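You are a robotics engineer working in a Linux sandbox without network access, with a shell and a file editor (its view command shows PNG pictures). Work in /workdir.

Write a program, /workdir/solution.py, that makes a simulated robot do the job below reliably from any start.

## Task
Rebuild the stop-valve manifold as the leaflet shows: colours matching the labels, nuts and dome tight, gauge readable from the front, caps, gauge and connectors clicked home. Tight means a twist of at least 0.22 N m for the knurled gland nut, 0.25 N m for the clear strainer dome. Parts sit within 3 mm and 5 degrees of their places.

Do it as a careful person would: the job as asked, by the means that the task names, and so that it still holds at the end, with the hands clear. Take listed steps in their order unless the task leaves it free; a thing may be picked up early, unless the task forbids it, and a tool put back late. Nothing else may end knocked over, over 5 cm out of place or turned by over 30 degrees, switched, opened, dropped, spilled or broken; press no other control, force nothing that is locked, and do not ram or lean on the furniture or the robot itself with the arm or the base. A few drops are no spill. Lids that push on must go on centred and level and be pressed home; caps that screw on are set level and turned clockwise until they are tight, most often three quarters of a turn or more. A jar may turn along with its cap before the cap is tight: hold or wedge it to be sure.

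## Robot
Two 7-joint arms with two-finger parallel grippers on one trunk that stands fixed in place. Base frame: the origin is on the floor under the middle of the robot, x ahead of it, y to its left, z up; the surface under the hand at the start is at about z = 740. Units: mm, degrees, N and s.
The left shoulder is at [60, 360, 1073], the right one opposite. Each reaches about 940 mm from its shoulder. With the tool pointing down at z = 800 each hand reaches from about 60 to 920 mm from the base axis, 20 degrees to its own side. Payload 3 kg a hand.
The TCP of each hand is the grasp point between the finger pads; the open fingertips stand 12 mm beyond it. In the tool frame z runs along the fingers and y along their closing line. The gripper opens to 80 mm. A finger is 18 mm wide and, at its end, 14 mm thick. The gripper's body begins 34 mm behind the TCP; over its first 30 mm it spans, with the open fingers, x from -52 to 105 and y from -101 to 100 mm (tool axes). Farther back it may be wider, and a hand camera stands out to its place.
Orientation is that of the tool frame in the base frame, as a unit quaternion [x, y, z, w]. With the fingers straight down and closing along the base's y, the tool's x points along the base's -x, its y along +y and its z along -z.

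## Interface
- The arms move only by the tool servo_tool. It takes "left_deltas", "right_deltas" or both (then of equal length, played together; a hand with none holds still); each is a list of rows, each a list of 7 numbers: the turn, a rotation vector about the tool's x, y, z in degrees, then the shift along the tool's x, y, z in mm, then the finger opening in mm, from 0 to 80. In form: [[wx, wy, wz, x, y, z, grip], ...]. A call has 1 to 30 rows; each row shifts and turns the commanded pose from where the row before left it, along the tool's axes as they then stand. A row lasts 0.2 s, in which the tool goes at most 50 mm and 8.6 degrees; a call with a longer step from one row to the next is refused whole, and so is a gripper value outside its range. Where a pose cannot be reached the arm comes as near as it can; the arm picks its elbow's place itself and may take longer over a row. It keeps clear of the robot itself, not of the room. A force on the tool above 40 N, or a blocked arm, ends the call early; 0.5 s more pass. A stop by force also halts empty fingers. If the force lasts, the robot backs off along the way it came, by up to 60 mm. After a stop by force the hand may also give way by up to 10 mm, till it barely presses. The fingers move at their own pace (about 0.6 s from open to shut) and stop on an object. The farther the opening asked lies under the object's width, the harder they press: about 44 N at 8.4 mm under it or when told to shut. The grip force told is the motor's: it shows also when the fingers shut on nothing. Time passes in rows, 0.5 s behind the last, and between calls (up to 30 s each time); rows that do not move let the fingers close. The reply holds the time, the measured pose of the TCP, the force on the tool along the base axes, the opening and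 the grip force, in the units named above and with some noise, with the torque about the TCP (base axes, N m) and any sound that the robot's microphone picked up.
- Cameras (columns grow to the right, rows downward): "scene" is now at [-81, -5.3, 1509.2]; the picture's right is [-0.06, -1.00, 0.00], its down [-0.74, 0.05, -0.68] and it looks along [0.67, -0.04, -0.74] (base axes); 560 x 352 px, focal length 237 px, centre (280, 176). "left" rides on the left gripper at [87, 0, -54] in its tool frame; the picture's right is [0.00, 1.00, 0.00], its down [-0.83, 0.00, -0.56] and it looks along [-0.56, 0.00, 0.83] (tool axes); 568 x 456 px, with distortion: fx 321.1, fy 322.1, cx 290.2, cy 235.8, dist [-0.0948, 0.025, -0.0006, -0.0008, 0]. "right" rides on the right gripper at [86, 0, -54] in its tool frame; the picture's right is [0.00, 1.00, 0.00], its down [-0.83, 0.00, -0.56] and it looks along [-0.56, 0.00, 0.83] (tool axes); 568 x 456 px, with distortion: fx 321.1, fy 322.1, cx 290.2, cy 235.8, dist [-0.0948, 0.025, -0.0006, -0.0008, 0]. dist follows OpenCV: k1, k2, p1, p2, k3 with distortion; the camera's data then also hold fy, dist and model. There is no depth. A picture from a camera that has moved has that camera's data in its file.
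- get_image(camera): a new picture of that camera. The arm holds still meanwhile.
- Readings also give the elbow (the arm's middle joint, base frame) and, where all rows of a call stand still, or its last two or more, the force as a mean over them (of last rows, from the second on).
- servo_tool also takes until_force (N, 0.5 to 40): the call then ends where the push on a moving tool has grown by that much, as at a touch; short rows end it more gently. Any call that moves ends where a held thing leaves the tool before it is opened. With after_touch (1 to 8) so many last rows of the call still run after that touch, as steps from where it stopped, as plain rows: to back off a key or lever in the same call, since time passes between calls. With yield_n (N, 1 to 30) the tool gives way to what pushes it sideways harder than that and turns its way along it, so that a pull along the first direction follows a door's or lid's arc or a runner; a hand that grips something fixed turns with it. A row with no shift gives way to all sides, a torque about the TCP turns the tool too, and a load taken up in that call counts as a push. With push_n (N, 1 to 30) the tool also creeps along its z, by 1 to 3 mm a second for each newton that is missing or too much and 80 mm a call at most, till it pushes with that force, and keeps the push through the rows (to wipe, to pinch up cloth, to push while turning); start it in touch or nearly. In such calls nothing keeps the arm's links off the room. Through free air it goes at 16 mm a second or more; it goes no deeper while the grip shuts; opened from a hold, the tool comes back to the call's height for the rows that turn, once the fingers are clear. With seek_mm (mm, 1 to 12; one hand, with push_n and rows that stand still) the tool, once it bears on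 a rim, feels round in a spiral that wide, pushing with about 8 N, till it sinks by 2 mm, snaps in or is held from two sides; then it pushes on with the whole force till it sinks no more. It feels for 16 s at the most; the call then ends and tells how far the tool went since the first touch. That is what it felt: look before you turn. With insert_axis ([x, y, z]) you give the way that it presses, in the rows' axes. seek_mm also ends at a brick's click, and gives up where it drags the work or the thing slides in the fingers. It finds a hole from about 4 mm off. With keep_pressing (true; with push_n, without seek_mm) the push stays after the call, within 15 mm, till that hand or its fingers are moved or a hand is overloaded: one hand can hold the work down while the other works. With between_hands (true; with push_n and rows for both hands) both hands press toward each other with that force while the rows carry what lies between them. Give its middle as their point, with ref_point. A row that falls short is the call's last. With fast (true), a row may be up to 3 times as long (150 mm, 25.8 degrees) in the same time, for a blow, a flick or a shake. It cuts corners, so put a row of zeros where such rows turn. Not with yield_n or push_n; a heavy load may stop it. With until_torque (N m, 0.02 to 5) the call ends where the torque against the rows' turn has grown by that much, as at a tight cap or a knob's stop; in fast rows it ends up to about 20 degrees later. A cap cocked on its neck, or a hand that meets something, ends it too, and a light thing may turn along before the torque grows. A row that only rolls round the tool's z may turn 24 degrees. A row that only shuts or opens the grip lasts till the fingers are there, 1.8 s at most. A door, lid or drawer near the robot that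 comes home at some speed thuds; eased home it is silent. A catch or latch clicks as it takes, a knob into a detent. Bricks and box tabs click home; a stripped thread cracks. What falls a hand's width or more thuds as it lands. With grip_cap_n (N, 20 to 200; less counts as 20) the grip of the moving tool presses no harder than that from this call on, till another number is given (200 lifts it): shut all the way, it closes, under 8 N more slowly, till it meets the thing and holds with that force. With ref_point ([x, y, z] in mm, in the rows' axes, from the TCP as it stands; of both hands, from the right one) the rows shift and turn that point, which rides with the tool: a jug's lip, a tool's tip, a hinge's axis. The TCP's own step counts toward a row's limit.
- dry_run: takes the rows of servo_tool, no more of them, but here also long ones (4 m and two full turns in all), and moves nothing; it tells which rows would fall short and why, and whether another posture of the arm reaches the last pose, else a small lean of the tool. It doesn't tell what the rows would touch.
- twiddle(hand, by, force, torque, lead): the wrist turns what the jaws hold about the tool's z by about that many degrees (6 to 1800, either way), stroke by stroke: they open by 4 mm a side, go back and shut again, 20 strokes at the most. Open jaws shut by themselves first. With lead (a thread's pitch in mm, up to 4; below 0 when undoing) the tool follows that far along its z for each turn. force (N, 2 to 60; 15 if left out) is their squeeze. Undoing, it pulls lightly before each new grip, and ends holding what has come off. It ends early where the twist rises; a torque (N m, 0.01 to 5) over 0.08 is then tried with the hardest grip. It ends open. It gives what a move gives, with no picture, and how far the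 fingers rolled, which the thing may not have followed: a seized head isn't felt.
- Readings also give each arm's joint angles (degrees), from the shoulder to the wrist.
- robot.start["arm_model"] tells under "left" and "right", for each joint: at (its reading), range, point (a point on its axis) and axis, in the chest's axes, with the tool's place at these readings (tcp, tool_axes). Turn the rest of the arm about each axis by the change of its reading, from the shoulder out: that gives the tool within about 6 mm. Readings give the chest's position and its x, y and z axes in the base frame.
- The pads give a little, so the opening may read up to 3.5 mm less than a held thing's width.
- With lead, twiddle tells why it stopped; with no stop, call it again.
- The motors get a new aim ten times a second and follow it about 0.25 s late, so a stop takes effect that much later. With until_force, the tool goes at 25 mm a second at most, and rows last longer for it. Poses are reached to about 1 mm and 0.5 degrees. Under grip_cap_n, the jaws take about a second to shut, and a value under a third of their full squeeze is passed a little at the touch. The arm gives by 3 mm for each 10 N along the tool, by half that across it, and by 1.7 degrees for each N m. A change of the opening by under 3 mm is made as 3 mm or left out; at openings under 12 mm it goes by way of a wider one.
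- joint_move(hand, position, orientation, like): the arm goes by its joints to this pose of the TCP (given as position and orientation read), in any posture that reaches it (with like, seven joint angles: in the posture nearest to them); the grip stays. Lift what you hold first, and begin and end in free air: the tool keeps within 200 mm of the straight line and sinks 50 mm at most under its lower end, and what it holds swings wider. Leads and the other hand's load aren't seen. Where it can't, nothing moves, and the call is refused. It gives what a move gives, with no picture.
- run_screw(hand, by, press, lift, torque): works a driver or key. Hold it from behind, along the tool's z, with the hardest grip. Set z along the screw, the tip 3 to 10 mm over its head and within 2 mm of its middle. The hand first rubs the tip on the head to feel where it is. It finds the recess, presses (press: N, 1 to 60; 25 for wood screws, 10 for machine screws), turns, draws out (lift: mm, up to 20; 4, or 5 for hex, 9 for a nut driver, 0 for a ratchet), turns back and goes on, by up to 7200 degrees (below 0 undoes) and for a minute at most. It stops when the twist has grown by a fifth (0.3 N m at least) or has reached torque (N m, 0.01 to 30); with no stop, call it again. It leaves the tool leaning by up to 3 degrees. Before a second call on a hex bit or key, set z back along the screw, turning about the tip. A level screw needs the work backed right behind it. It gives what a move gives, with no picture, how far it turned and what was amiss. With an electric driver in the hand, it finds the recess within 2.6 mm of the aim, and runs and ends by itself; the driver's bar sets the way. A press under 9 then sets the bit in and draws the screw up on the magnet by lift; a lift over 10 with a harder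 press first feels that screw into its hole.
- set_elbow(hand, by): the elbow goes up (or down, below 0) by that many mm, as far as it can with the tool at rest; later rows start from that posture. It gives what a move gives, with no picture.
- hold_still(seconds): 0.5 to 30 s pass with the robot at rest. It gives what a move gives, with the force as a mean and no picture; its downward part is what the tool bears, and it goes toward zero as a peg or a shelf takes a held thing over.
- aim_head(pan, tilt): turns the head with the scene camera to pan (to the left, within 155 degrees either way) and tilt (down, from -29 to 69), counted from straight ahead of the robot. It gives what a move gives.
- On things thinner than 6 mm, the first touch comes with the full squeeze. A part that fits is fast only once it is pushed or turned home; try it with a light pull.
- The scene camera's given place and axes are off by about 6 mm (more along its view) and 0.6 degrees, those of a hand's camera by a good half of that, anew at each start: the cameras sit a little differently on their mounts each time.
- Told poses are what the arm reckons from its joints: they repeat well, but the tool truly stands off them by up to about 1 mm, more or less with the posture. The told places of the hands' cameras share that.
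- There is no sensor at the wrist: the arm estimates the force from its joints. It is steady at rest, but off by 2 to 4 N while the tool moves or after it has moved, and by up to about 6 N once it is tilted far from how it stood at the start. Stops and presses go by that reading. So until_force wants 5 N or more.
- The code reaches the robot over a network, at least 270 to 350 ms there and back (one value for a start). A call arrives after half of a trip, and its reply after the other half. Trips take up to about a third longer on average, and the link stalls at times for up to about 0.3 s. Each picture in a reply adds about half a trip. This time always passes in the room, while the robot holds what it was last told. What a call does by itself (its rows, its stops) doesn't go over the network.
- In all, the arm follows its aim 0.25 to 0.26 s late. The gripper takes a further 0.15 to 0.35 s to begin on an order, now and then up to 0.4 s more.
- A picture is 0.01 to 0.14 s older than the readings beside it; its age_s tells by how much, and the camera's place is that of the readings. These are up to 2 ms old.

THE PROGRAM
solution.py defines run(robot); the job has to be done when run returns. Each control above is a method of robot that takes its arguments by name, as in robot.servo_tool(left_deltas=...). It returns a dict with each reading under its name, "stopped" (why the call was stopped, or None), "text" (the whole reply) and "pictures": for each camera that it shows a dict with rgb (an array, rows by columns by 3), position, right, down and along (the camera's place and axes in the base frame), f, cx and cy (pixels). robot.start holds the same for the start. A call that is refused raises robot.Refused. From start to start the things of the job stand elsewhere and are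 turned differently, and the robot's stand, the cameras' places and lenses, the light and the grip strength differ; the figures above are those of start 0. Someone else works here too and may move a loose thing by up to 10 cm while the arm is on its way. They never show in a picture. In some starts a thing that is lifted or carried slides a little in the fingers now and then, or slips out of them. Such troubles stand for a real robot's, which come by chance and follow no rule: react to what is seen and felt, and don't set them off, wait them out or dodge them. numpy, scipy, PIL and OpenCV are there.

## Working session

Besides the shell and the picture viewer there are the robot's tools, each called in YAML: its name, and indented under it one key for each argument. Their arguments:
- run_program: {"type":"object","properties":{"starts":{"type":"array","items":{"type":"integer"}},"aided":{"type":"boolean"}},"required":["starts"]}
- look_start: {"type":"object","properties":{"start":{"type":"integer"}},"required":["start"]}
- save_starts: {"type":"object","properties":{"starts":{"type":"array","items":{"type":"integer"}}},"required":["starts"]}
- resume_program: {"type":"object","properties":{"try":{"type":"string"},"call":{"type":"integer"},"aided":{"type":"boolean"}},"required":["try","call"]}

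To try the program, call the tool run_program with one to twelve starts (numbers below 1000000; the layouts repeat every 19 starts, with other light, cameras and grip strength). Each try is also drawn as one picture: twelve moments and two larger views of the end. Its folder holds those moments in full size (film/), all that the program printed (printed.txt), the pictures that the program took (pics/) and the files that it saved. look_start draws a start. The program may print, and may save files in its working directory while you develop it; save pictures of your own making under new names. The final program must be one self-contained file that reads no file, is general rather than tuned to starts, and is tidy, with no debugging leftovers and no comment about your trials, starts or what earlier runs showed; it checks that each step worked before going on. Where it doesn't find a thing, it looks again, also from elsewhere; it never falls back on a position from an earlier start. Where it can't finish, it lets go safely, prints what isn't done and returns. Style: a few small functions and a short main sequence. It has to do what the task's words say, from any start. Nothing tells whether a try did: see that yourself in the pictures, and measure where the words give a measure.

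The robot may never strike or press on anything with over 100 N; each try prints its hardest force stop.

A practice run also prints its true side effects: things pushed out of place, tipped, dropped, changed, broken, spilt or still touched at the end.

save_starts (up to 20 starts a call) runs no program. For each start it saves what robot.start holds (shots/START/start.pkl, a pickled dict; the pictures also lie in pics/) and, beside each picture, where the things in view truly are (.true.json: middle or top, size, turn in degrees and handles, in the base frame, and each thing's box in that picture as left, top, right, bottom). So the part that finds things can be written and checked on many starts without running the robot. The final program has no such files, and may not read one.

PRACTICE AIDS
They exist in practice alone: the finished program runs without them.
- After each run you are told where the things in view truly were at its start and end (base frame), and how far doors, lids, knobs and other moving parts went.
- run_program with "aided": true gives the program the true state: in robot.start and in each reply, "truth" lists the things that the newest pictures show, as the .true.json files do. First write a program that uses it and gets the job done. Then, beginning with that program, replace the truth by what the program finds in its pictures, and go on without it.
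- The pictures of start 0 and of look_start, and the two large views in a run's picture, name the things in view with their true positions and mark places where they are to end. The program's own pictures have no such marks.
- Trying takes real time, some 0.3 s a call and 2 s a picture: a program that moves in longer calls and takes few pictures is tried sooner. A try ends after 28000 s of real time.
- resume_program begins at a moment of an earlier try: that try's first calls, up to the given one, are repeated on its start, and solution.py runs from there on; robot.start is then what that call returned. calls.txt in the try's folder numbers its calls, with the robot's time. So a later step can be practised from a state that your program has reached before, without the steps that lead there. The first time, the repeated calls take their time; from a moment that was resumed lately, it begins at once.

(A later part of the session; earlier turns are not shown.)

```bash
cd /workdir && wc -l src/*.py && cat src/a_head.py src/f_arm.py
```

```text
  101 src/a_head.py
  162 src/b_view.py
  183 src/c_shapes.py
  102 src/d_match.py
   50 src/d_search.py
  116 src/e_room.py
  220 src/f_arm.py
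  217 src/g_plan.py
  165 src/h_bench.py
  278 src/i_job.py
 1594 total
"""Rebuilds the stop-valve manifold: finds the parts with the hand cameras and fits them in the leaflet's order."""
import itertools
from dataclasses import dataclass, field, replace
from functools import cache, cached_property, lru_cache

import cv2
import numpy as np
from numpy.linalg import norm
from scipy import ndimage
from scipy.optimize import least_squares
from scipy.spatial.distance import cdist
from scipy.spatial.transform import Rotation

TABLE = 740.0
UP = np.array([0.0, 0.0, 1.0])
MOUNT_PLACE = np.array([86.8, 0.0, -53.6])
MOUNT_TURN = Rotation.from_euler("xyz", [-34.27, 0, 90], degrees=True).as_matrix()
AREA = (260, 1100, -600, 600)
CELL = 2.0


def unit(v):
    return v / (norm(v, axis=-1, keepdims=True) + 1e-12)


def turn(vector):
    """The matrix of a rotation vector in degrees."""
    return Rotation.from_rotvec(vector, degrees=True).as_matrix()


def heading(vector):
    return np.degrees(np.arctan2(vector[1], vector[0]))


def wrap(angle, period=360):
    return (angle + period / 2) % period - period / 2


def attitude(yaw, tilt, bank=0.0):
    """The tool pointing down, banked about its x, tilted so that its camera sinks, then turned about the vertical."""
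    (cy, ct, cb), (sy, st, sb) = np.cos(np.radians([yaw, tilt, bank])), np.sin(np.radians([yaw, tilt, bank]))
    unbanked = np.array([[-cy * ct, -sy, cy * st], [-sy * ct, cy, sy * st], [-st, 0, -ct]])
    return unbanked @ np.array([[1, 0, 0], [0, cb, -sb], [0, sb, cb]])


def sample(image, pixels):
    """Bilinear samples of an image at an array of pixel positions."""
    flat = pixels.reshape(-1, 2).astype(np.float32)
    flat = np.resize(flat, (-(-len(flat) // 512), 512, 2))
    values = cv2.remap(image, flat, None, cv2.INTER_LINEAR, borderMode=cv2.BORDER_REPLICATE)
    return values.reshape(-1, *image.shape[2:])[:pixels.size // 2].reshape(pixels.shape[:-1] + image.shape[2:])


def ground(area, cell, height):
    """The middles of a level grid's cells; rows run along x."""
    x, y = (np.arange(low + cell / 2, high, cell) for low, high in (area[:2], area[2:]))
    return np.stack(np.broadcast_arrays(x[:, None], y, height), -1)


def box(low, high, spacing):
    """Points on the faces of a box."""
    axes = [np.linspace(a, b, int(np.ceil(abs(b - a) / spacing)) + 1) for a, b in zip(low, high)]
    points = np.stack(np.meshgrid(*axes), -1).reshape(-1, 3)
    return points[np.any((points == low) | (points == high), 1)]


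@dataclass
class Pose:
    pos: np.ndarray
    rot: np.ndarray = field(default_factory=lambda: np.eye(3))

    @property
    def lean(self):
        return np.degrees(np.arccos(np.clip(self.rot[2, 2], -1, 1)))

    def apply(self, points):
        return self.pos + np.asarray(points, float) @ self.rot.T

    def local(self, points):
        return (points - self.pos) @ self.rot

    def outer(self, pose):
        """A pose given in this one's axes, in the base frame."""
        return Pose(self.apply(pose.pos), self.rot @ pose.rot)

    def inner(self, pose):
        """A pose given in the base frame, in this one's axes."""
        return Pose(self.local(pose.pos), self.rot.T @ pose.rot)

    def shifted(self, shift):
        return Pose(self.pos + shift, self.rot)

    def moved(self, step, pivot):
        """Turned by the rotation vector step[3:] about one of its own points, and shifted by step[:3]."""
        rot = turn(step[3:]) @ self.rot
        return Pose(self.apply(pivot) + step[:3] - rot @ pivot, rot)

    def plumbed(self):
        """With its axis, which is nearly plumb, made wholly so."""
        return Pose(self.pos, turn(np.degrees(np.cross(self.rot[:, 2], UP * self.rot[2, 2]))) @ self.rot)



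# ---------------------------------------------------------------- arms
# A station is a pose of the tool: x, y, z, yaw, tilt, bank. Its yaw is not wrapped, so the wrist stays in its range.

class Trouble(Exception):
    """A step did not work."""


class Stuck(Trouble):
    """A step did not work, and trying again will not help."""


def tool_at(station):
    return Pose(station[:3], attitude(*station[3:]))


def station_at(point, yaw=0.0, tilt=0.0, bank=0.0):
    return np.array([*point, yaw, tilt, bank], float)


def raised(station, rise):
    return station + (0, 0, rise, 0, 0, 0)


def slant(tilt, bank):
    """What it costs that the tool is not upright."""
    return abs(tilt) / 12 + abs(bank) / 3


def between(start, goal, stride):
    count = int(max(norm((goal - start)[:3]) / stride, norm((goal - start)[3:]) / 7.5)) + 1
    return np.linspace(start, goal, count + 1)[1:]


class Arm:
    STILL = [0] * 6
    BALL = np.array([(0, 0, -1), *(attitude(yaw, tilt)[:, 2] for tilt in (40, 75) for yaw in range(0, 360, 40))])

    def __init__(self, robot, hand):
        self.robot, self.hand, self.side = robot, hand, 1 if hand == "left" else -1
        self.shoulder = np.array([60, 360 * self.side, 1073])
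        self.rest = station_at((380, 540 * self.side, 1060))
        self.opening, self.mount, self.white, self.clicked = 80.0, np.zeros(6), None, False
        self.load = self.grasp = self.held = None
        self.goal, self.shunned = self.rest, np.zeros((0, 6))
        self.read(robot.start)

    def read(self, reply):
        self.tool = Pose(np.array(reply[f"{self.hand}_position"], float),
                         Rotation.from_quat(reply[f"{self.hand}_orientation"]).as_matrix())
        self.gap, self.joints = reply[f"{self.hand}_finger_gap"], reply[f"{self.hand}_joint angles"]
        middle, rot = self.middle_yaw(self.tool.pos), self.tool.rot
        self.station = station_at(self.tool.pos, middle + wrap(heading(-rot[:, 0]) - middle),
                                  np.degrees(np.arcsin(-rot[2, 0])), heading(-rot[2, :0:-1]))
        if self.load:
            self.load.pose = self.tool.outer(self.held)
            if "left the tool" in (reply["stopped"] or "") or self.gap < 2:
                self.load = None
                raise Trouble("it slipped out of the fingers")

    def call(self, control, **options):
        try:
            reply = getattr(self.robot, control)(**options)
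        except self.robot.Refused as refusal:
            raise Trouble(f"{control} was refused: {refusal}")
        self.clicked |= any(line.startswith("heard") and ("snap" in line or "click" in line)
                            for line in reply["text"].splitlines())
        return reply

    def servo(self, rows, **options):
        """Plays rows of turn and shift; returns why it stopped short, if it did."""
        reply = self.call("servo_tool", **{f"{self.hand}_deltas": [[*map(float, row), self.opening] for row in rows]},
                          **options)
        self.read(reply)
        return reply["stopped"]

    def follow(self, stations, **options):
        tools = [self.tool, *map(tool_at, stations)]
        steps = [before.inner(after) for before, after in zip(tools, tools[1:])]
        rows = [[*Rotation.from_matrix(step.rot).as_rotvec(degrees=True), *step.pos] for step in steps]
        return self.servo(rows + [self.STILL], **options)

    def go(self, goal, stride=45.0, within=2.0, **options):
        """Goes straight to a station; returns why it stopped short, if it did."""
        for _ in range(3 + len(between(self.station, goal, stride)) // 29):
            stopped = self.follow(between(self.station, goal, stride)[:29], **options)
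            if stopped or norm((self.station - goal) * (1, 1, 1, 1.5, 1.5, 1.5)) < within:
                return stopped
        return "out of reach"

    def move(self, goal, stride=45.0, within=2.0, **options):
        stopped = self.go(goal, stride, within, **options)
        if stopped:
            raise Trouble(f"the {self.hand} arm stopped: {stopped}")

    def sink(self, station, force):
        """Goes down slowly till it pushes with a force; it aims past the station, as the arm gives up and outward."""
        goal = raised(station, -1 - 0.7 * force)
        goal[:2] += 0.1 * (force - 6) * unit((self.shoulder - goal[:3])[:2])
        self.follow(between(self.station, goal, max(1.4, norm(self.station - goal) / 28)), until_force=force)

    def roll(self, yaw, lead=0.0, **options):
        """Turns the upright tool about its own axis to a yaw, following a thread's lead."""
        angle = self.station[3] - yaw
        count = int(abs(angle) / 22.5) + 1
        return self.servo([np.array([0, 0, 1, 0, 0, lead / 360]) * angle / count] * count, **options)

    def grip(self, opening):
        if opening != self.opening:
            self.opening, self.load = float(opening), None
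            self.servo([self.STILL])

    def resists(self):
        """Whether the held part stays where it is under a light pull."""
        return bool(self.go(raised(self.station, 14), 1.5, until_force=9))

    def release(self):
        if self.opening == 0 and self.gap > 2:
            self.grip(self.gap + 10)

    def withdraw(self):
        self.release()
        self.go(raised(self.station, 55), 20, within=12)

    def look(self):
        picture = self.call("get_image", camera=self.hand)["pictures"][self.hand]
        return View(picture, self.tool, self.gap, self.mount, self.white)

    @property
    def twisted(self):
        """Whether the elbow has wandered far from its place on top."""
        return abs(self.joints[2]) > 55

    def untwist(self):
        self.read(self.call("joint_move", hand=self.hand, position=self.rest[:3].tolist(), orientation=[0, 1, 0, 0],
                            like=[0, 0, 0, 120, 0, 60, 0]))

    def middle_yaw(self, point):
        return heading(point[:3] - self.shoulder) - 45 * self.side

    def yaws(self, point, first=0.0, period=15):
        """The yaws, a period apart, that the wrist can take at a point."""
        middle = self.middle_yaw(point)
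        yaws = middle + wrap(np.arange(first, first + 359, period) - middle)
        return yaws[np.abs(yaws - middle) < 152]

    def limb(self, tool):
        """The last joint, the wrist and the way from there to the elbow, with the elbow on top."""
        along = tool.rot[:, 2]
        last = tool.pos - 207 * along
        out = last - self.shoulder
        wrist = last - 88 * unit(out - along * (out @ along))
        span, back = norm(self.shoulder - wrist), unit(self.shoulder - wrist)
        bend = np.arccos(min(1, (392 ** 2 + span ** 2 - 326 ** 2) / (2 * 392 * span)))
        return last, wrist, np.cos(bend) * back + np.sin(bend) * unit(UP - back * back[2])

    def slack(self, station):
        """How many millimetres or degrees the arm is from the ends of its reach and the wrist's ranges."""
        tool = tool_at(station)
        last, wrist, forearm = self.limb(tool)
        span, back, inward = norm(wrist - self.shoulder), unit(forearm + 0.21 * UP), unit(wrist - last)
        bend = heading((-back @ tool.rot[:, 2], back @ inward))
        spin = heading((back + max(0, 0.35 - back @ inward) * inward) @ tool.rot)
        nominal = self.middle_yaw(station) - station[3]
        roll = nominal + wrap(-spin - 45 * self.side - nominal)
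        return min(719 - span, span - 230, 280 + self.side * station[1], 154 - abs(roll), bend + 8)

    def points(self, station, opening):
        """Points on the hand and on the underside of the wrist and the forearm."""
        tool = tool_at(station)
        last, wrist, forearm = self.limb(tool)
        across = unit(np.array([forearm[1], -forearm[0], 0]))
        balls = [(tool.apply((0, 0, -z)), 46) for z in (130, 160, 185)] + [((last + wrist) / 2, 54), (last, 54)]
        balls += [(wrist + side * across + far * forearm, 54) for side in (-50, 0, 50) for far in (0, 50, 100, 150)]
        return np.concatenate([tool.apply(hand_points(opening)), *(centre + radius * self.BALL for centre, radius in balls)])

    def strain(self, station, opening, space):
        """What a station costs: little when it is upright, well within reach, clear of things and free of troubles."""
        slack = min(self.slack(station), self.slack(raised(station, 60)))
        if slack < 1:
            return np.inf
        twist = wrap(station[3] - heading(station[:3] - self.shoulder))
        troubles = np.exp(-np.square((self.shunned - station) / (50, 50, 1000, 25, 12, 12)).sum(1)).sum()
        return (space.crowding(self.points(station, opening)) + 8 * troubles
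                + slant(*station[4:]) + 12 / (slack + 2) + abs(twist) / 150)

    def route(self, goal):
        """Stations that lead to the goal; a strained arm draws in and rights the hand before it turns it."""
        if min(map(self.slack, between(self.station, goal, 30))) > min(20, self.slack(self.station), self.slack(goal)) - 1:
            return np.array([self.station, goal])
        drawn = [station_at(end[:3], end[3]) for end in (self.station, goal)]
        for end in drawn:
            reach = (end[:3] - self.shoulder)[:2]
            end[:2] = self.shoulder[:2] + unit(reach) * min(norm(reach), 590)
        return np.array([self.station, *drawn, goal])

    def travel(self, goal, space):
        """Rises, crosses clear of everything, and comes down on the goal."""
        self.goal, route = goal, self.route(goal)
        load = self.held.apply(shell(self.load.kind.body, 6)) if self.load else np.zeros((0, 3))
        stations = [route[0], *np.concatenate([between(a, b, 12) for a, b in zip(route, route[1:])])]
        route[:, 2] = np.maximum(route[:, 2], max(
            station[2] + space.shortfall(np.concatenate([self.points(station, round(self.gap)), tool_at(station).apply(load)]))
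            for station in stations))
        for station in (*route, goal):
            if norm(station - self.station) > 3:
                self.move(station, 25 if self.load else 45, within=8)

    def viewpoints(self, point, space):
        """Stations, spread round a point, from which the camera looks down on it."""
        stations = []
        for yaw in self.middle_yaw(point) + np.array([-130, -65, 0, 65, 130]):
            for slope in (15, 28, 42):
                rot = attitude(yaw, slope - 34)
                station = station_at(point - rot @ (MOUNT_PLACE + 250 * MOUNT_TURN[:, 2]), yaw, slope - 34)
                if self.slack(station) > 8 and space.crowding(self.points(station, 80)) == 0:
                    stations.append(station)
                    break
        return stations if self.station[3] < self.middle_yaw(point) else stations[::-1]
```

```bash
cd /workdir && cat src/g_plan.py
```

```text
# ---------------------------------------------------------------- loose parts

@dataclass(eq=False)
class Part:
    kind: Kind
    pose: Pose
    lost: bool = False      # it may not be where its pose says
    square: bool = True     # it is known to stand plumb
    searches: int = 0       # since it was last in a hand

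    def points(self, spacing=1.4):
        return self.pose.apply(shell(self.kind.body, spacing))

    @property
    def middle(self):
        return self.pose.apply(self.kind.middle)

    @property
    def level(self):
        """Whether it stands on its foot or on its head."""
        return abs(self.pose.lean - 90) > 84

    @property
    def sunk(self):
        """Whether it stands in a hole of the rack or the manifold."""
        return self.kind.tall and not self.kind.screws and self.pose.lean < 12 and self.pose.pos[2] > TABLE + 3

    @property
    def visible(self):
        """Its body, without the foot that a hole hides."""
        return self.kind.body + hiding([Ring(-1, 14, 40, 0, "brass")] * int(self.sunk))

    def observed(self, views, span=4.5, reaches=(3, 2, 1.5)):
        """The part as it lies in views, and how well it fits them."""
        kind, pose, shifts = self.kind, self.pose, (8, 8, 3 * (len(views) > 1 and self.kind != DOME))
        if not self.square:
            pose, rating = settle(views, self.visible, pose, freedoms(shifts, (8, 8, 8)), span, reaches)
        if self.square or 90 - abs(pose.lean - 90) < (2.5 if kind.tall else 6):
            ways = freedoms(shifts, (0, 0, 10 * (kind == WHEEL)))
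            pose, rating = settle(views, self.visible, pose.plumbed(), ways, span, reaches)
        if kind.reversible and pose.lean > 90:
            pose = pose.moved(np.r_[0, 0, 0, 180 * pose.rot[:, 0]], kind.middle)
        return replace(self, pose=read_dial(views, pose) if kind == GAUGE and pose.lean < 15 else pose), rating


def standing(kind):
    """The poses, over the origin, in which a part stands on the table or in a rack."""
    foot = TABLE + (7 if kind in (GAUGE, CONNECTOR) else 0)
    return [Pose(foot * UP, turn([0, 0, yaw])) for yaw in ((0, 15, 30) if kind == WHEEL else (0,))]


def fallen(kind):
    """Groups of poses, over the origin, in which a part may rest on the table, the plate, the rack or the casting."""
    groups = [[pose.rot for pose in standing(kind)]] + [[turn([0, 180, 0])]] * (not kind.reversible)
    for lean, first in itertools.product((60, 90) if kind == GAUGE else (90,), (0,) if kind.reversible else (0, 180)):
        groups.append([turn([0, 0, first + yaw]) @ turn([0, lean, 0]) for yaw in range(0, 180, 20)])
    return [[Pose((TABLE + floor + 0.5 - np.min(shell(kind.body, 6) @ rot[2])) * UP - rot @ kind.middle * (1, 1, 0), rot)
             for rot in rots for floor in (0, 8, 21, 46)] for rots in groups]


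# ---------------------------------------------------------------- choosing how to take and set down a part

@dataclass
class Grasp:
    arm: Arm
    yaw: float
    tilt: float
    bank: float
    height: float           # of the pads' middle on the part
    width: float
    wall: float = 0.0       # how far the pads are off the part's axis, along their closing line
    short: float = 0.0      # how far they stop short of it
    lowest: float = 0.0     # the height under which the tool would touch something

    PLAY = 11

    @property
    def opening(self):
        return self.width + self.PLAY

    def station(self, part):
        yaw = self.yaw + (not part.level) * np.clip(wrap(heading(part.pose.rot[:, 2]) - self.yaw, 180), -15, 15)
        ahead, across, _ = attitude(yaw, 0).T
        x, y, z = (part.pose.apply(self.height * UP) + self.wall * across + np.sign(self.tilt) * self.short * ahead
                   - 3 * attitude(yaw, self.tilt, self.bank)[:, 2])
        return station_at((x, y, max(z, self.lowest)), yaw, self.tilt, self.bank)

    def held(self, part, station=None):
        """The part's pose to the tool once the fingers, shut at a station, have squared and centred it."""
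        held = tool_at((self.station(part) if station is None else station)[:5]).inner(part.pose)
        return held.shifted((0, -self.wall - held.apply(self.height * UP)[1], 0))

    def cover(self, part):
        """How much of the part's length lies between the pads; nothing if the part would meet the palm."""
        held, body = self.held(part), part.kind.body
        heights = np.arange(0, part.kind.height, 0.5)
        gripped = np.any([(heights > ring.bottom) & (heights < ring.top)
                          for ring in body if self.wall or abs(2 * ring.outer - self.width) < 3], 0)
        x, _, z = held.apply(heights[gripped, None] * UP).T
        return np.sum((np.abs(x) < 8) & (np.abs(z - 3) < 8.5)) / 2 * (held.apply(shell(body, 6))[:, 2].min() > -31)


@dataclass
class Move:
    """Taking a part to its seat, or first to a clearing."""
    cost: float = np.inf
    part: Part = None
    grasp: Grasp = None
    direct: bool = False

    @property
    def awkward(self):
        return self.cost > 20


def grasps(arm, part, tilt, bank, space):
    """The ways in which an arm can take a part at a tilt and a bank, each with its cost."""
    kind, floor = part.kind, max(TABLE, part.points(6)[:, 2].min() - 1)
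    yaws = arm.yaws(part.middle) if part.level else arm.yaws(part.middle, heading(part.pose.rot[:, 2]), 180)
    shorts = (0, 5) if abs(tilt) > 25 and part.level else (0,)
    for yaw, grip, wall, short in itertools.product(yaws, kind.grips, {kind.wall, -kind.wall}, shorts):
        grasp = Grasp(arm, yaw, tilt, bank, *grip, wall, short)
        station = grasp.station(part)
        if arm.slack(station) > 1:
            grasp.lowest = station[2] + space.overlap(tool_at(station).apply(hand_points(grasp.opening)), floor) + 1
            cover = grasp.cover(part)
            strain = arm.strain(grasp.station(part), grasp.opening, space) if cover >= 3 else np.inf
            if strain < np.inf:
                yield strain + 6 / cover + short / 3 + kind.grips.index(grip), grasp


def holding(held, foot, yaw):
    """The station that stands a part, held in this pose to the tool, upright on a point."""
    tilt = heading(-held.rot[::-2, 2])
    return station_at(foot - attitude(yaw, tilt) @ held.pos, yaw, tilt)


def cheapest(options):
    return min(options, key=lambda option: option[0], default=(np.inf, None))


def seating(grasp, kind, held, seat, space):
    """The cheapest yaw at which to bring a held part to its seat, with its cost."""
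    arm, foot = grasp.arm, seat.pos + 22 * bool(kind.wall) * UP
    spin = heading(tool_at(holding(held, foot, 0)).outer(held).rot[:, 0])
    yaws = arm.yaws(foot, heading(seat.rot[:, 0]) - spin, kind.period) if kind.period else arm.yaws(foot)
    return cheapest((arm.strain(holding(held, foot, yaw), grasp.opening, space), yaw) for yaw in yaws)


def restings(grasp, kind, held, spots, space, limit=np.inf):
    """The stations at which a held part can be let go on the table, each with its cost; upright is cheapest."""
    arm, upright = grasp.arm, holding(held, UP, 0)[4]
    for lean, ease in itertools.product((0, -90, 90, 180), (0, 6, 12)):
        tilt = wrap(upright + lean) - ease * np.sign(wrap(upright + lean))
        heights = attitude(0, tilt)[2]
        depth = -np.min(held.apply(shell(kind.body, 3)) @ heights)
        drop = max(0, 2 - np.min(hand_points(grasp.opening) @ heights) - depth)
        toll = (abs(lean) + ease + drop ** 2 / 2) / 3
        needless = ease and (abs(tilt) < 20 or kind.tall and not lean)
        if not -61 < tilt < 41 or drop > 14 or toll + 1 > limit or needless:
            continue
        for spot in spots:
            for yaw in arm.yaws(spot, period=30):
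                aside = attitude(yaw, tilt) @ held.apply(kind.middle) * (1, 1, 0)
                station = station_at(spot - aside + (depth + drop) * UP, yaw, tilt)
                cost = arm.strain(station, grasp.opening, space) + toll
                if abs(lean) == 90 and cost < np.inf:
                    cost += arm.strain(station_at(spot + 28 * UP, yaw, -55 if lean < 0 else 35), grasp.opening, space)
                yield cost, station


def best_move(bench, part, seat, best, ignoring=()):
    """The cheapest move of a part toward a seat (or aside, without one), unless the best so far is cheaper."""
    kind, space, spots = part.kind, bench.space(part, *ignoring), bench.clearings(part)
    plain = [Grasp(arm, 0, 0, 0, *kind.grips[0], kind.wall) for arm in bench.arms if seat]
    least = min([12] + [seating(grasp, replace(kind, period=0), grasp.held(Part(kind, seat)), seat, space)[0]
                        for grasp in plain])
    for tilt, bank in sorted(itertools.product(range(-60, 41, 5), (0, -18, 18)), key=lambda pair: slant(*pair)):
        if slant(tilt, bank) + least > best.cost:
            break
        direct = seat and part.pose.lean < 6 and not bank and (tilt == 0 if kind.screws or kind.wall else -26 < tilt < 21)
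        options = [option for arm in bench.arms for option in grasps(arm, part, tilt, bank, space)]
        for cost, grasp in sorted(options, key=lambda option: option[0]):
            held, detour = grasp.held(part), least + 6
            rest = seating(grasp, kind, held, seat, space)[0] if direct and cost + least < best.cost else np.inf
            detour += cheapest(restings(grasp, kind, held, spots, space, min(rest, best.cost - cost) - detour))[0]
            if cost + min(rest, detour) < best.cost:
                best = Move(cost + min(rest, detour), part, grasp, rest <= detour)
    return best


def plan(bench, parts, port):
    """The cheapest move toward a port of any of the parts, or of a neighbour that makes that move awkward."""
    best = Move()
    for part in parts:
        best = best_move(bench, part, bench.seat(part.kind, port), best)
    for part in parts if best.awkward else ():
        near = [other for other in bench.known() if other is not part and norm(other.middle - part.middle) < 150]
        ideal = best_move(bench, part, bench.seat(part.kind, port), Move(best.cost - 5), near) if near else Move()
        if ideal.part:
            hand = ideal.grasp.arm.points(ideal.grasp.station(part), ideal.grasp.opening)
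            aside = best_move(bench, min(near, key=lambda other: cdist(hand, other.points(6)).min()), None, Move(35))
            best = aside if aside.part else best
    return best


def raking(bench, part):
    """The cheapest way to hook the shut, slanting fingers into the ring and draw it back: start and end, or None."""
    space, options = bench.space(part), []
    for arm, tilt, length in itertools.product(bench.arms, (-45, -30), (35, 50, 70)):
        for yaw in arm.yaws(part.middle):
            hooks = [Grasp(arm, yaw, tilt, 0, 15.2, -Grasp.PLAY, short=short) for short in (4, length / 2, length)]
            cost = sum(arm.strain(hook.station(part), 0, space) for hook in hooks)
            options += [(cost - length / 10, hooks[::2])] if cost < np.inf else []
    return cheapest(options)[1]
```

```bash
cd /workdir && cat src/h_bench.py
```

```text
# ---------------------------------------------------------------- what is known of the bench

class Bench:
    SEEN = 0.2  # the rating from which a thing counts as seen

    def __init__(self, robot):
        self.arms = Arm(robot, "left"), Arm(robot, "right")
        self.loose, self.fitted, self.scenery = [], (), painted([])
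        self.manifold, self.shifted = None, False

    def sweep(self, near=410, far=700):
        """Pictures of the whole bench from above, in two rows by each hand."""
        views = {}
        for arm in self.arms:
            arm.move(raised(arm.station, max(0, 1030 - arm.station[2])), within=8)
            arm.move(arm.rest, within=8)
        for arm in self.arms:
            arm.grip(80)
            views[arm] = []
            for x, y in [(near, y) for y in range(350, -1, -70)] + [(far, y) for y in range(0, 351, 70)]:
                arm.move(station_at((x, arm.side * y, 1030)), within=4)
                views[arm].append(arm.look())
            arm.move(arm.rest, within=8)
        return views

    def survey(self, by_arm):
        """Seats the cameras, then finds the manifold, its labels, the parts and the heights of all else."""
        for arm, views in by_arm.items():
            arm.mount, arm.white = calibrate(views), paper_white(views)
            for view in views:
                view.white = arm.white
        focus = Focus(sum(by_arm.values(), []))
        self.find_manifold(focus)
        self.steps = leaflet(read_labels(focus.views, self.manifold))
        kinds = [kind for kind, _ in self.steps]
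        for kind in dict.fromkeys(kinds):
            found = self.find(kind, focus, [standing(kind)], kinds.count(kind))
            self.loose += found + [Part(kind, self.manifold, lost=True) for _ in range(kinds.count(kind) - len(found))]
        self.chart(relief(focus.views), leaflets(focus.views, self.manifold.pos[0] + 145))

    def chart(self, heights, boards):
        """Keeps the heights of what is neither manifold nor part, and where the table is bare."""
        self.bare = np.abs(heights - TABLE) < 6
        heights = filled(heights, heights > 0)
        heights[cv2.dilate(painted([self.manifold.apply(CASTING)]), disc(6)) + cv2.dilate(boards, disc(24)) > 0] = 0
        heights[(cv2.dilate(boards, np.ones((25, 71))) > 0) & (heights < TABLE + 45)] = 0
        for part in self.known():
            near = cv2.dilate(painted([part.points()]), disc(16)) > 0
            heights[near] = np.minimum(heights[near], TABLE + 21 * part.sunk)
        self.scenery = np.maximum(heights * (heights > TABLE + 10), boards)

    def known(self):
        return [part for part in self.loose if not part.lost]

    def space(self, *without):
        clouds = [self.manifold.apply(points) for points in (CASTING, shell(PORTS + self.fitted, 1.4))]
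        return Space(painted(clouds + [part.points() for part in self.known() if part not in without]), self.scenery)

    def clearings(self, part):
        """Three spots of bare table within both arms' reach, the roomiest first."""
        room = CELL * ndimage.distance_transform_edt(self.space(part).heights == 0)
        firm = ndimage.uniform_filter(self.bare.astype(float), 25) > 0.9
        spots = ground((380, 560, -140, 140), 20, TABLE).reshape(-1, 3)
        worth = np.minimum(room[cells_of(spots)], 100) * firm[cells_of(spots)] - norm(spots - part.middle, axis=1) / 30
        chosen = []
        for spot in spots[np.argsort(-worth)[:np.sum(worth > 0.5 * worth.max())]]:
            chosen += [spot] * all(norm(spot - other) >= 80 for other in chosen)
        return chosen[:3]

    def park(self, but=None):
        """Brings the arms to rest in a good posture; one may stay out if its posture is good."""
        for arm in self.arms:
            if (arm is not but or arm.twisted) and norm(arm.station - arm.rest) > 10:
                arm.travel(arm.rest, self.space())
            if arm.twisted:
                arm.untwist()

    # ------------------------------------------------------------ the manifold

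    def seat(self, kind, port):
        return self.manifold.outer(Pose(np.array([*port, kind.seat])))

    def rise(self, part, port):
        """How far a part sits above its seat; infinite if it is not on the port."""
        offset = self.seat(part.kind, port).local(part.pose.pos)
        return offset[2] if norm(offset[:2]) < 5 and part.pose.lean < 12 else np.inf

    def mouth(self, port):
        """The height of what stands highest on a port."""
        return max(ring.top for ring in PORTS + self.fitted if (ring.x, ring.y) == port)

    def find_manifold(self, focus):
        body, ways = PORTS + self.fitted, freedoms((8, 8, 2), (0, 0, 3))
        poses = focus.proposals(body, [Pose(TABLE * UP, turn([0, 0, yaw])) for yaw in range(-24, 25, 3)], 3)
        pose, rating = max((settle(best_views(focus.views, pose.pos), body, pose, ways) for pose in poses),
                           key=lambda pair: pair[1])
        if rating < 1.5 * self.SEEN:
            raise Trouble("the manifold was not found")
        self.manifold, self.shifted = pose, False

    def sight(self, port, views, cover=()):
        """Corrects the manifold's pose from near views of a port."""
        body = tuple(replace(ring, drawn=ring.drawn and np.hypot(ring.x - port[0], ring.y - port[1]) < 100)
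                     for ring in PORTS + self.fitted) + hiding(cover)
        pose, rating = settle(views, body, self.manifold, freedoms((5, 5, 2 * (len(views) > 1)), (0, 0, 0.7)), 6.5)
        if rating < self.SEEN:
            self.shifted = True
            raise Trouble("the manifold is not where it was seen")
        self.manifold = pose

    def seen_on(self, kind, port, views):
        """The pose in which views show a part on its port, or None."""
        body, rises = seated(kind, port), np.arange(-3, 25, 0.5)
        self.sight(port, views, body)
        ratings = rate(views, body + hiding(PORTS + self.fitted), self.manifold, rises[:, None] * UP)
        return self.seat(kind, port).shifted(rises[ratings.argmax()] * UP) if ratings.max() > 1.4 * self.SEEN else None

    # ------------------------------------------------------------ finding parts

    def find(self, kind, focus, groups, count):
        """Up to so many parts of a kind that rest on something and are not within a known thing."""
        found, space = [], self.space()
        for poses in groups:
            for pose in focus.proposals(Part(kind, poses[0]).visible, poses, count + (7 if len(groups) == 1 else 3)):
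                part = Part(kind, pose, square=len(groups) == 1)
                part, rating = part.observed(best_views(focus.views, part.middle), reaches=(5, 3, 2, 1.5))
                points = part.points()
                heights, cells = points[:, 2], cells_of(points)
                buried = np.mean((heights < np.maximum(space.things[cells], TABLE) - 4)[heights < part.middle[2]])
                if rating > self.SEEN and buried < 0.4 and np.min(heights - np.maximum(space.heights[cells], TABLE)) < 12:
                    found.append((rating, part))
        return [part for _, part in sorted(found, key=lambda pair: -pair[0])[:count]]

    def look_round(self, point):
        """Views of a point from several sides."""
        space, views = self.space(), []
        arm = max(self.arms, key=lambda arm: (len(arm.viewpoints(point, space)), arm.side * point[1]))
        for station in arm.viewpoints(point, space):
            self.park(arm)
            arm.travel(station, space)
            arm.grip(80)
            views.append(arm.look())
        return views

    def find_near(self, kind, port, point):
        """The pose of a part that lies round a point or on its port there, or None."""
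        views = self.look_round(np.r_[point[:2], TABLE + 15])
        if len(views) < 2:
            return None
        pose = self.seen_on(kind, port, views) if norm((self.seat(kind, port).pos - point)[:2]) < 60 else None
        area = np.repeat(np.round(point[:2]), 2) + (-160, 160, -160, 160)
        return pose or next((part.pose for part in self.find(kind, Focus(views, area), fallen(kind), 1)), None)

    def search(self, part, port):
        """Looks for a lost part round where it was last, then all over the bench."""
        part.searches += 1
        pose = self.find_near(part.kind, port, part.middle)
        if not pose:
            self.park()
            for guess in self.find(part.kind, Focus(sum(self.sweep().values(), [])), fallen(part.kind), 1):
                pose = self.find_near(part.kind, port, guess.middle) or guess.pose
        if pose:
            part.pose, part.lost, part.square = pose, False, False
```

```bash
cd /workdir && cat src/i_job.py
```

```text
# ---------------------------------------------------------------- handling a part

def approach(bench, part, grasp):
    """Comes down on a part, checking its place on the way."""
    arm, space, views = grasp.arm, bench.space(), []
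    bench.park(arm)
    part.lost = True
    arm.travel(raised(grasp.station(part), 110), space)
    arm.grip(grasp.opening)
    for rise in (110, 42, 0):
        if views:
            arm.move(raised(grasp.station(part), rise), 12 if rise else 4, until_force=9)
        views.append(arm.look())
        seen, _ = part.observed(views, 6.5 if rise > 100 else 1.5)
        if rate(views[-1:], seen.visible, seen.pose)[0] > bench.SEEN:
            part.pose = seen.pose
        elif rise:
            raise Trouble("it is not where it was seen")


def pick(bench, part, grasp):
    arm = grasp.arm
    approach(bench, part, grasp)
    arm.grip(0)
    if abs(arm.gap + 1.1 - grasp.width) > 2:
        raise Trouble("the fingers missed it")
    arm.load, arm.grasp, arm.held = part, grasp, grasp.held(part, arm.station)
    arm.clicked, part.searches = False, 0


def rake(bench, part, hook, end):
    """Draws the ring out of a corner, with the shut fingertips in its hole."""
    approach(bench, part, hook)
    start = hook.arm.station
    hook.arm.go(end.station(part), 4, until_force=10)
    part.pose, part.lost = part.pose.shifted(0.85 * (hook.arm.station - start)[:3]), False
    hook.arm.withdraw()


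def in_hand(kind, held, view):
    """The pose of a held part to the tool, corrected if the view shows that it has slid."""
    pose, slides = view.tool.outer(held), np.arange(-12, 3.1, 0.5)[:, None] * UP
    x, y, z = view.tool.rot.T
    ways = np.array([np.r_[3 * x, 0, 0, 0], np.r_[3 * z, 0, 0, 0], np.r_[0, 0, 0, 4 * y]])
    slid = refine([view], kind.body, pose.shifted(slides[rate([view], kind.body, pose, slides).argmax()]), ways, (5, 3, 2))
    before, after = (rate([view], kind.body, pose)[0] for pose in (pose, slid))
    if after > max(Bench.SEEN, 1.25 * before):
        return view.tool.inner(slid)
    if before < Bench.SEEN / 2:
        raise Trouble("it sits askew in the fingers")
    return held


def set_down(bench, arm):
    """Puts the held part on a clearing, upright if the wrist can do that."""
    part, space = arm.load, bench.space()
    _, station = cheapest(restings(arm.grasp, part.kind, arm.held, bench.clearings(part), space))
    if station is None:
        raise Trouble("there is no room to put it down")
    arm.travel(raised(station, 20), space)
    arm.go(raised(station, -2.5), 1.5, until_force=6)
    arm.withdraw()
    if part.pose.lean < 4:
        part.pose, part.lost, part.square = Pose(np.r_[part.pose.pos[:2], TABLE], part.pose.plumbed().rot), False, True


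def line_up(bench, arm, port):
    """Brings the held part just over its port by sight. Returns the station that would seat it."""
    kind, space = arm.load.kind, bench.space()
    clear = bench.mouth(port) - kind.seat
    _, yaw = seating(arm.grasp, kind, arm.held, bench.seat(kind, port), space)
    if yaw is None:
        raise Trouble("the hand cannot bring it to its port")
    station = holding(arm.held, bench.seat(kind, port).pos, yaw)
    arm.travel(raised(station, clear + 70), space)
    views = [arm.look()]
    arm.move(raised(station, clear + 28), 20, until_force=12)
    views.append(arm.look())
    if not kind.wall:
        arm.held = in_hand(kind, arm.held, views[-1])
    bench.sight(port, [view.without(view.tool.outer(arm.held).apply(shell(kind.body, 6))) for view in views])
    seat = bench.seat(kind, port)
    spin = heading(tool_at(station).outer(arm.held).rot[:, 0]) - heading(seat.rot[:, 0])
    station = holding(arm.held, seat.pos, yaw - (wrap(spin, kind.period) if kind.period else 0))
    for rise in (14, 5):
        arm.move(raised(station, clear + rise), 6)
    return station


def feel_for_middle(arm, station):
    """The station, corrected by where round it the held ring sinks deepest on its neck."""
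    stops = []
    for x, y in ((1.6, 0), (0, 1.6), (-1.6, 0), (0, -1.6)):
        arm.move(station + station_at((x, y, 24)), 4, within=1.5)
        arm.sink(station + station_at((x, y, 18)), 6)
        stops.append(arm.station)
        arm.move(raised(arm.station, 5))
    x, y, z = np.transpose(stops)[:3]
    station = np.r_[np.average([x, y], 1, np.exp((z.min() - z) / 0.4)), station[2:]]
    arm.move(raised(station, 24), 4, within=1.5)
    return station


def insert(bench, arm, port):
    """Lowers the held part into its port, feeling for the hole where it meets the rim."""
    kind = arm.load.kind
    for _ in range(2):
        station = line_up(bench, arm, port)
        arm.sink(feel_for_middle(arm, station) if kind.wall else station, 6)
        for _ in range(2):
            if arm.station[2] - station[2] > kind.travel + 2.5:
                arm.servo([arm.STILL] * 5, push_n=10, seek_mm=4, insert_axis=(-arm.tool.rot[2]).tolist())
        if arm.station[2] - station[2] < kind.travel + 3.5 or arm.clicked or arm.resists():
            return
    raise Trouble("it does not go into its port")


def press(bench, arm, port):
    """Presses the held part down its port. Returns whether it clicked."""
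    if not arm.clicked:
        arm.sink(raised(arm.station, bench.seat(arm.load.kind, port).pos[2] - arm.load.pose.pos[2]), 28)
    return arm.clicked


def screw(bench, arm, port):
    """Turns the held nut or dome on, stroke by stroke. Returns whether it came tight."""
    kind = arm.load.kind
    height, width = kind.grips[0]
    point = bench.seat(kind, port).pos + (height + 4.5) * UP
    start = station_at(point, arm.middle_yaw(point) + 120)
    turned = stops = 0
    while turned < 1700:
        arm.grip(width + 10)
        arm.roll(start[3])
        arm.move(start, 5, within=1.5, until_force=12)
        arm.grip(0)
        if abs(arm.gap + 1.1 - width) > 2.5:
            raise Trouble("the fingers do not hold it")
        stops = stops + 1 if arm.roll(start[3] - 240, lead=2, until_torque=0.4) else 0
        turned += start[3] - arm.station[3]
        if stops >= (2 if turned > 1000 else 4):
            return True
    return False


def tamp(bench, arm, port):
    """Lets the ring go and pushes it down its neck with parted fingers."""
    arm.withdraw()
    space, opening = bench.space(), 2 * SEAL.wall
    top = bench.seat(SEAL, port).pos + (SEAL.height + 12) * UP
    stations = [station_at(top, yaw) for yaw in arm.yaws(top)]
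    _, station = cheapest((arm.strain(s, opening, space) + abs(s[3] - arm.station[3]) / 200, s) for s in stations)
    arm.travel(raised(station, 35), space)
    arm.grip(opening)
    arm.move(raised(station, 23), 6)
    arm.sink(station, 12)


def secure(bench, arm, port, caught):
    """Drives home the held part that sits on its port, and lets go. Returns whether it is home."""
    part, kind = arm.load, arm.load.kind
    if kind.clicks or kind.screws:
        home = screw(bench, arm, port) if kind.screws else press(bench, arm, port) or caught
        arm.withdraw()
        return home
    if kind.wall:
        tamp(bench, arm, port)
    arm.withdraw()
    pose = bench.seen_on(kind, port, [arm.look()])
    return bool(pose) and pose.pos[2] < bench.seat(kind, port).pos[2] + 3


# ---------------------------------------------------------------- the job

def free_hands(bench):
    """Puts down what a hand still holds after a trouble."""
    for arm in bench.arms:
        if arm.load:
            set_down(bench, arm)
        arm.release()


def take_stock(bench, kind, port):
    """Looks again for the manifold if it has moved, and for the lost parts of a kind."""
    if bench.shifted:
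        bench.park()
        bench.find_manifold(Focus(sum(bench.sweep().values(), [])))
    for part in bench.loose:
        if part.kind == kind and part.lost and part.searches < 3:
            bench.search(part, port)


def carry_out(bench, move, port):
    """Takes a part to a clearing or to its port. Returns whether it is home."""
    arm, on_port = move.grasp.arm, bench.rise(move.part, port) < 25
    pick(bench, move.part, move.grasp)
    if on_port and arm.resists():
        return secure(bench, arm, port, caught=True)
    if not move.direct:
        set_down(bench, arm)
        return False
    insert(bench, arm, port)
    return secure(bench, arm, port, caught=False)


def advance(bench, kind, port):
    """Makes one move toward filling a port. Returns the part once it is home."""
    parts = [part for part in bench.loose if part.kind == kind]
    known = [part for part in parts if not part.lost]
    placed = [part for part in known if bench.rise(part, port) < 25]
    if placed and bench.rise(placed[0], port) < 3 and not (kind.clicks or kind.screws):
        return placed[0]
    move = plan(bench, placed or known, port)
    cornered = kind.wall and known and not placed and known[0].level and move.awkward and move.part in (None, known[0])
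    hooks = cornered and raking(bench, known[0])
    if hooks:
        return rake(bench, known[0], *hooks)
    if move.part:
        return move.part if carry_out(bench, move, port) else None
    for part in parts:
        part.lost = True
    raise (Trouble if any(part.searches < 3 for part in parts) else Stuck)("none is seen where a hand can take it")


def fit(bench, kind, port):
    """Does one step of the leaflet, recovering from troubles; returns whether its part is home."""
    for _ in range(14):
        try:
            free_hands(bench)
            take_stock(bench, kind, port)
            part = advance(bench, kind, port)
        except Trouble as trouble:
            print(f"{kind.name}: {trouble}")
            if isinstance(trouble, Stuck):
                break
            for arm in bench.arms:
                arm.shunned = np.vstack([arm.shunned, arm.goal])
            continue
        if part:
            bench.loose.remove(part)
            bench.fitted += seated(kind, port)
            return True
    return False


def get_bearings(bench):
    """Surveys the bench, from other places too if need be; returns whether the manifold was found."""
    for rows in ((410, 700), (470, 650)):
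        try:
            bench.survey(bench.sweep(*rows))
            return True
        except Trouble as trouble:
            print(trouble)
    return False


def stand_clear(bench):
    for _ in range(3):
        try:
            free_hands(bench)
            return bench.park()
        except Trouble as trouble:
            print(trouble)


def run(robot):
    bench = Bench(robot)
    if not get_bearings(bench):
        print("Not done: the whole job")
        return
    unfinished = set()
    for kind, port in bench.steps:
        if port in unfinished or not fit(bench, kind, port):
            unfinished.add(port)
            print(f"Not done: {kind.name}")
    stand_clear(bench)
```

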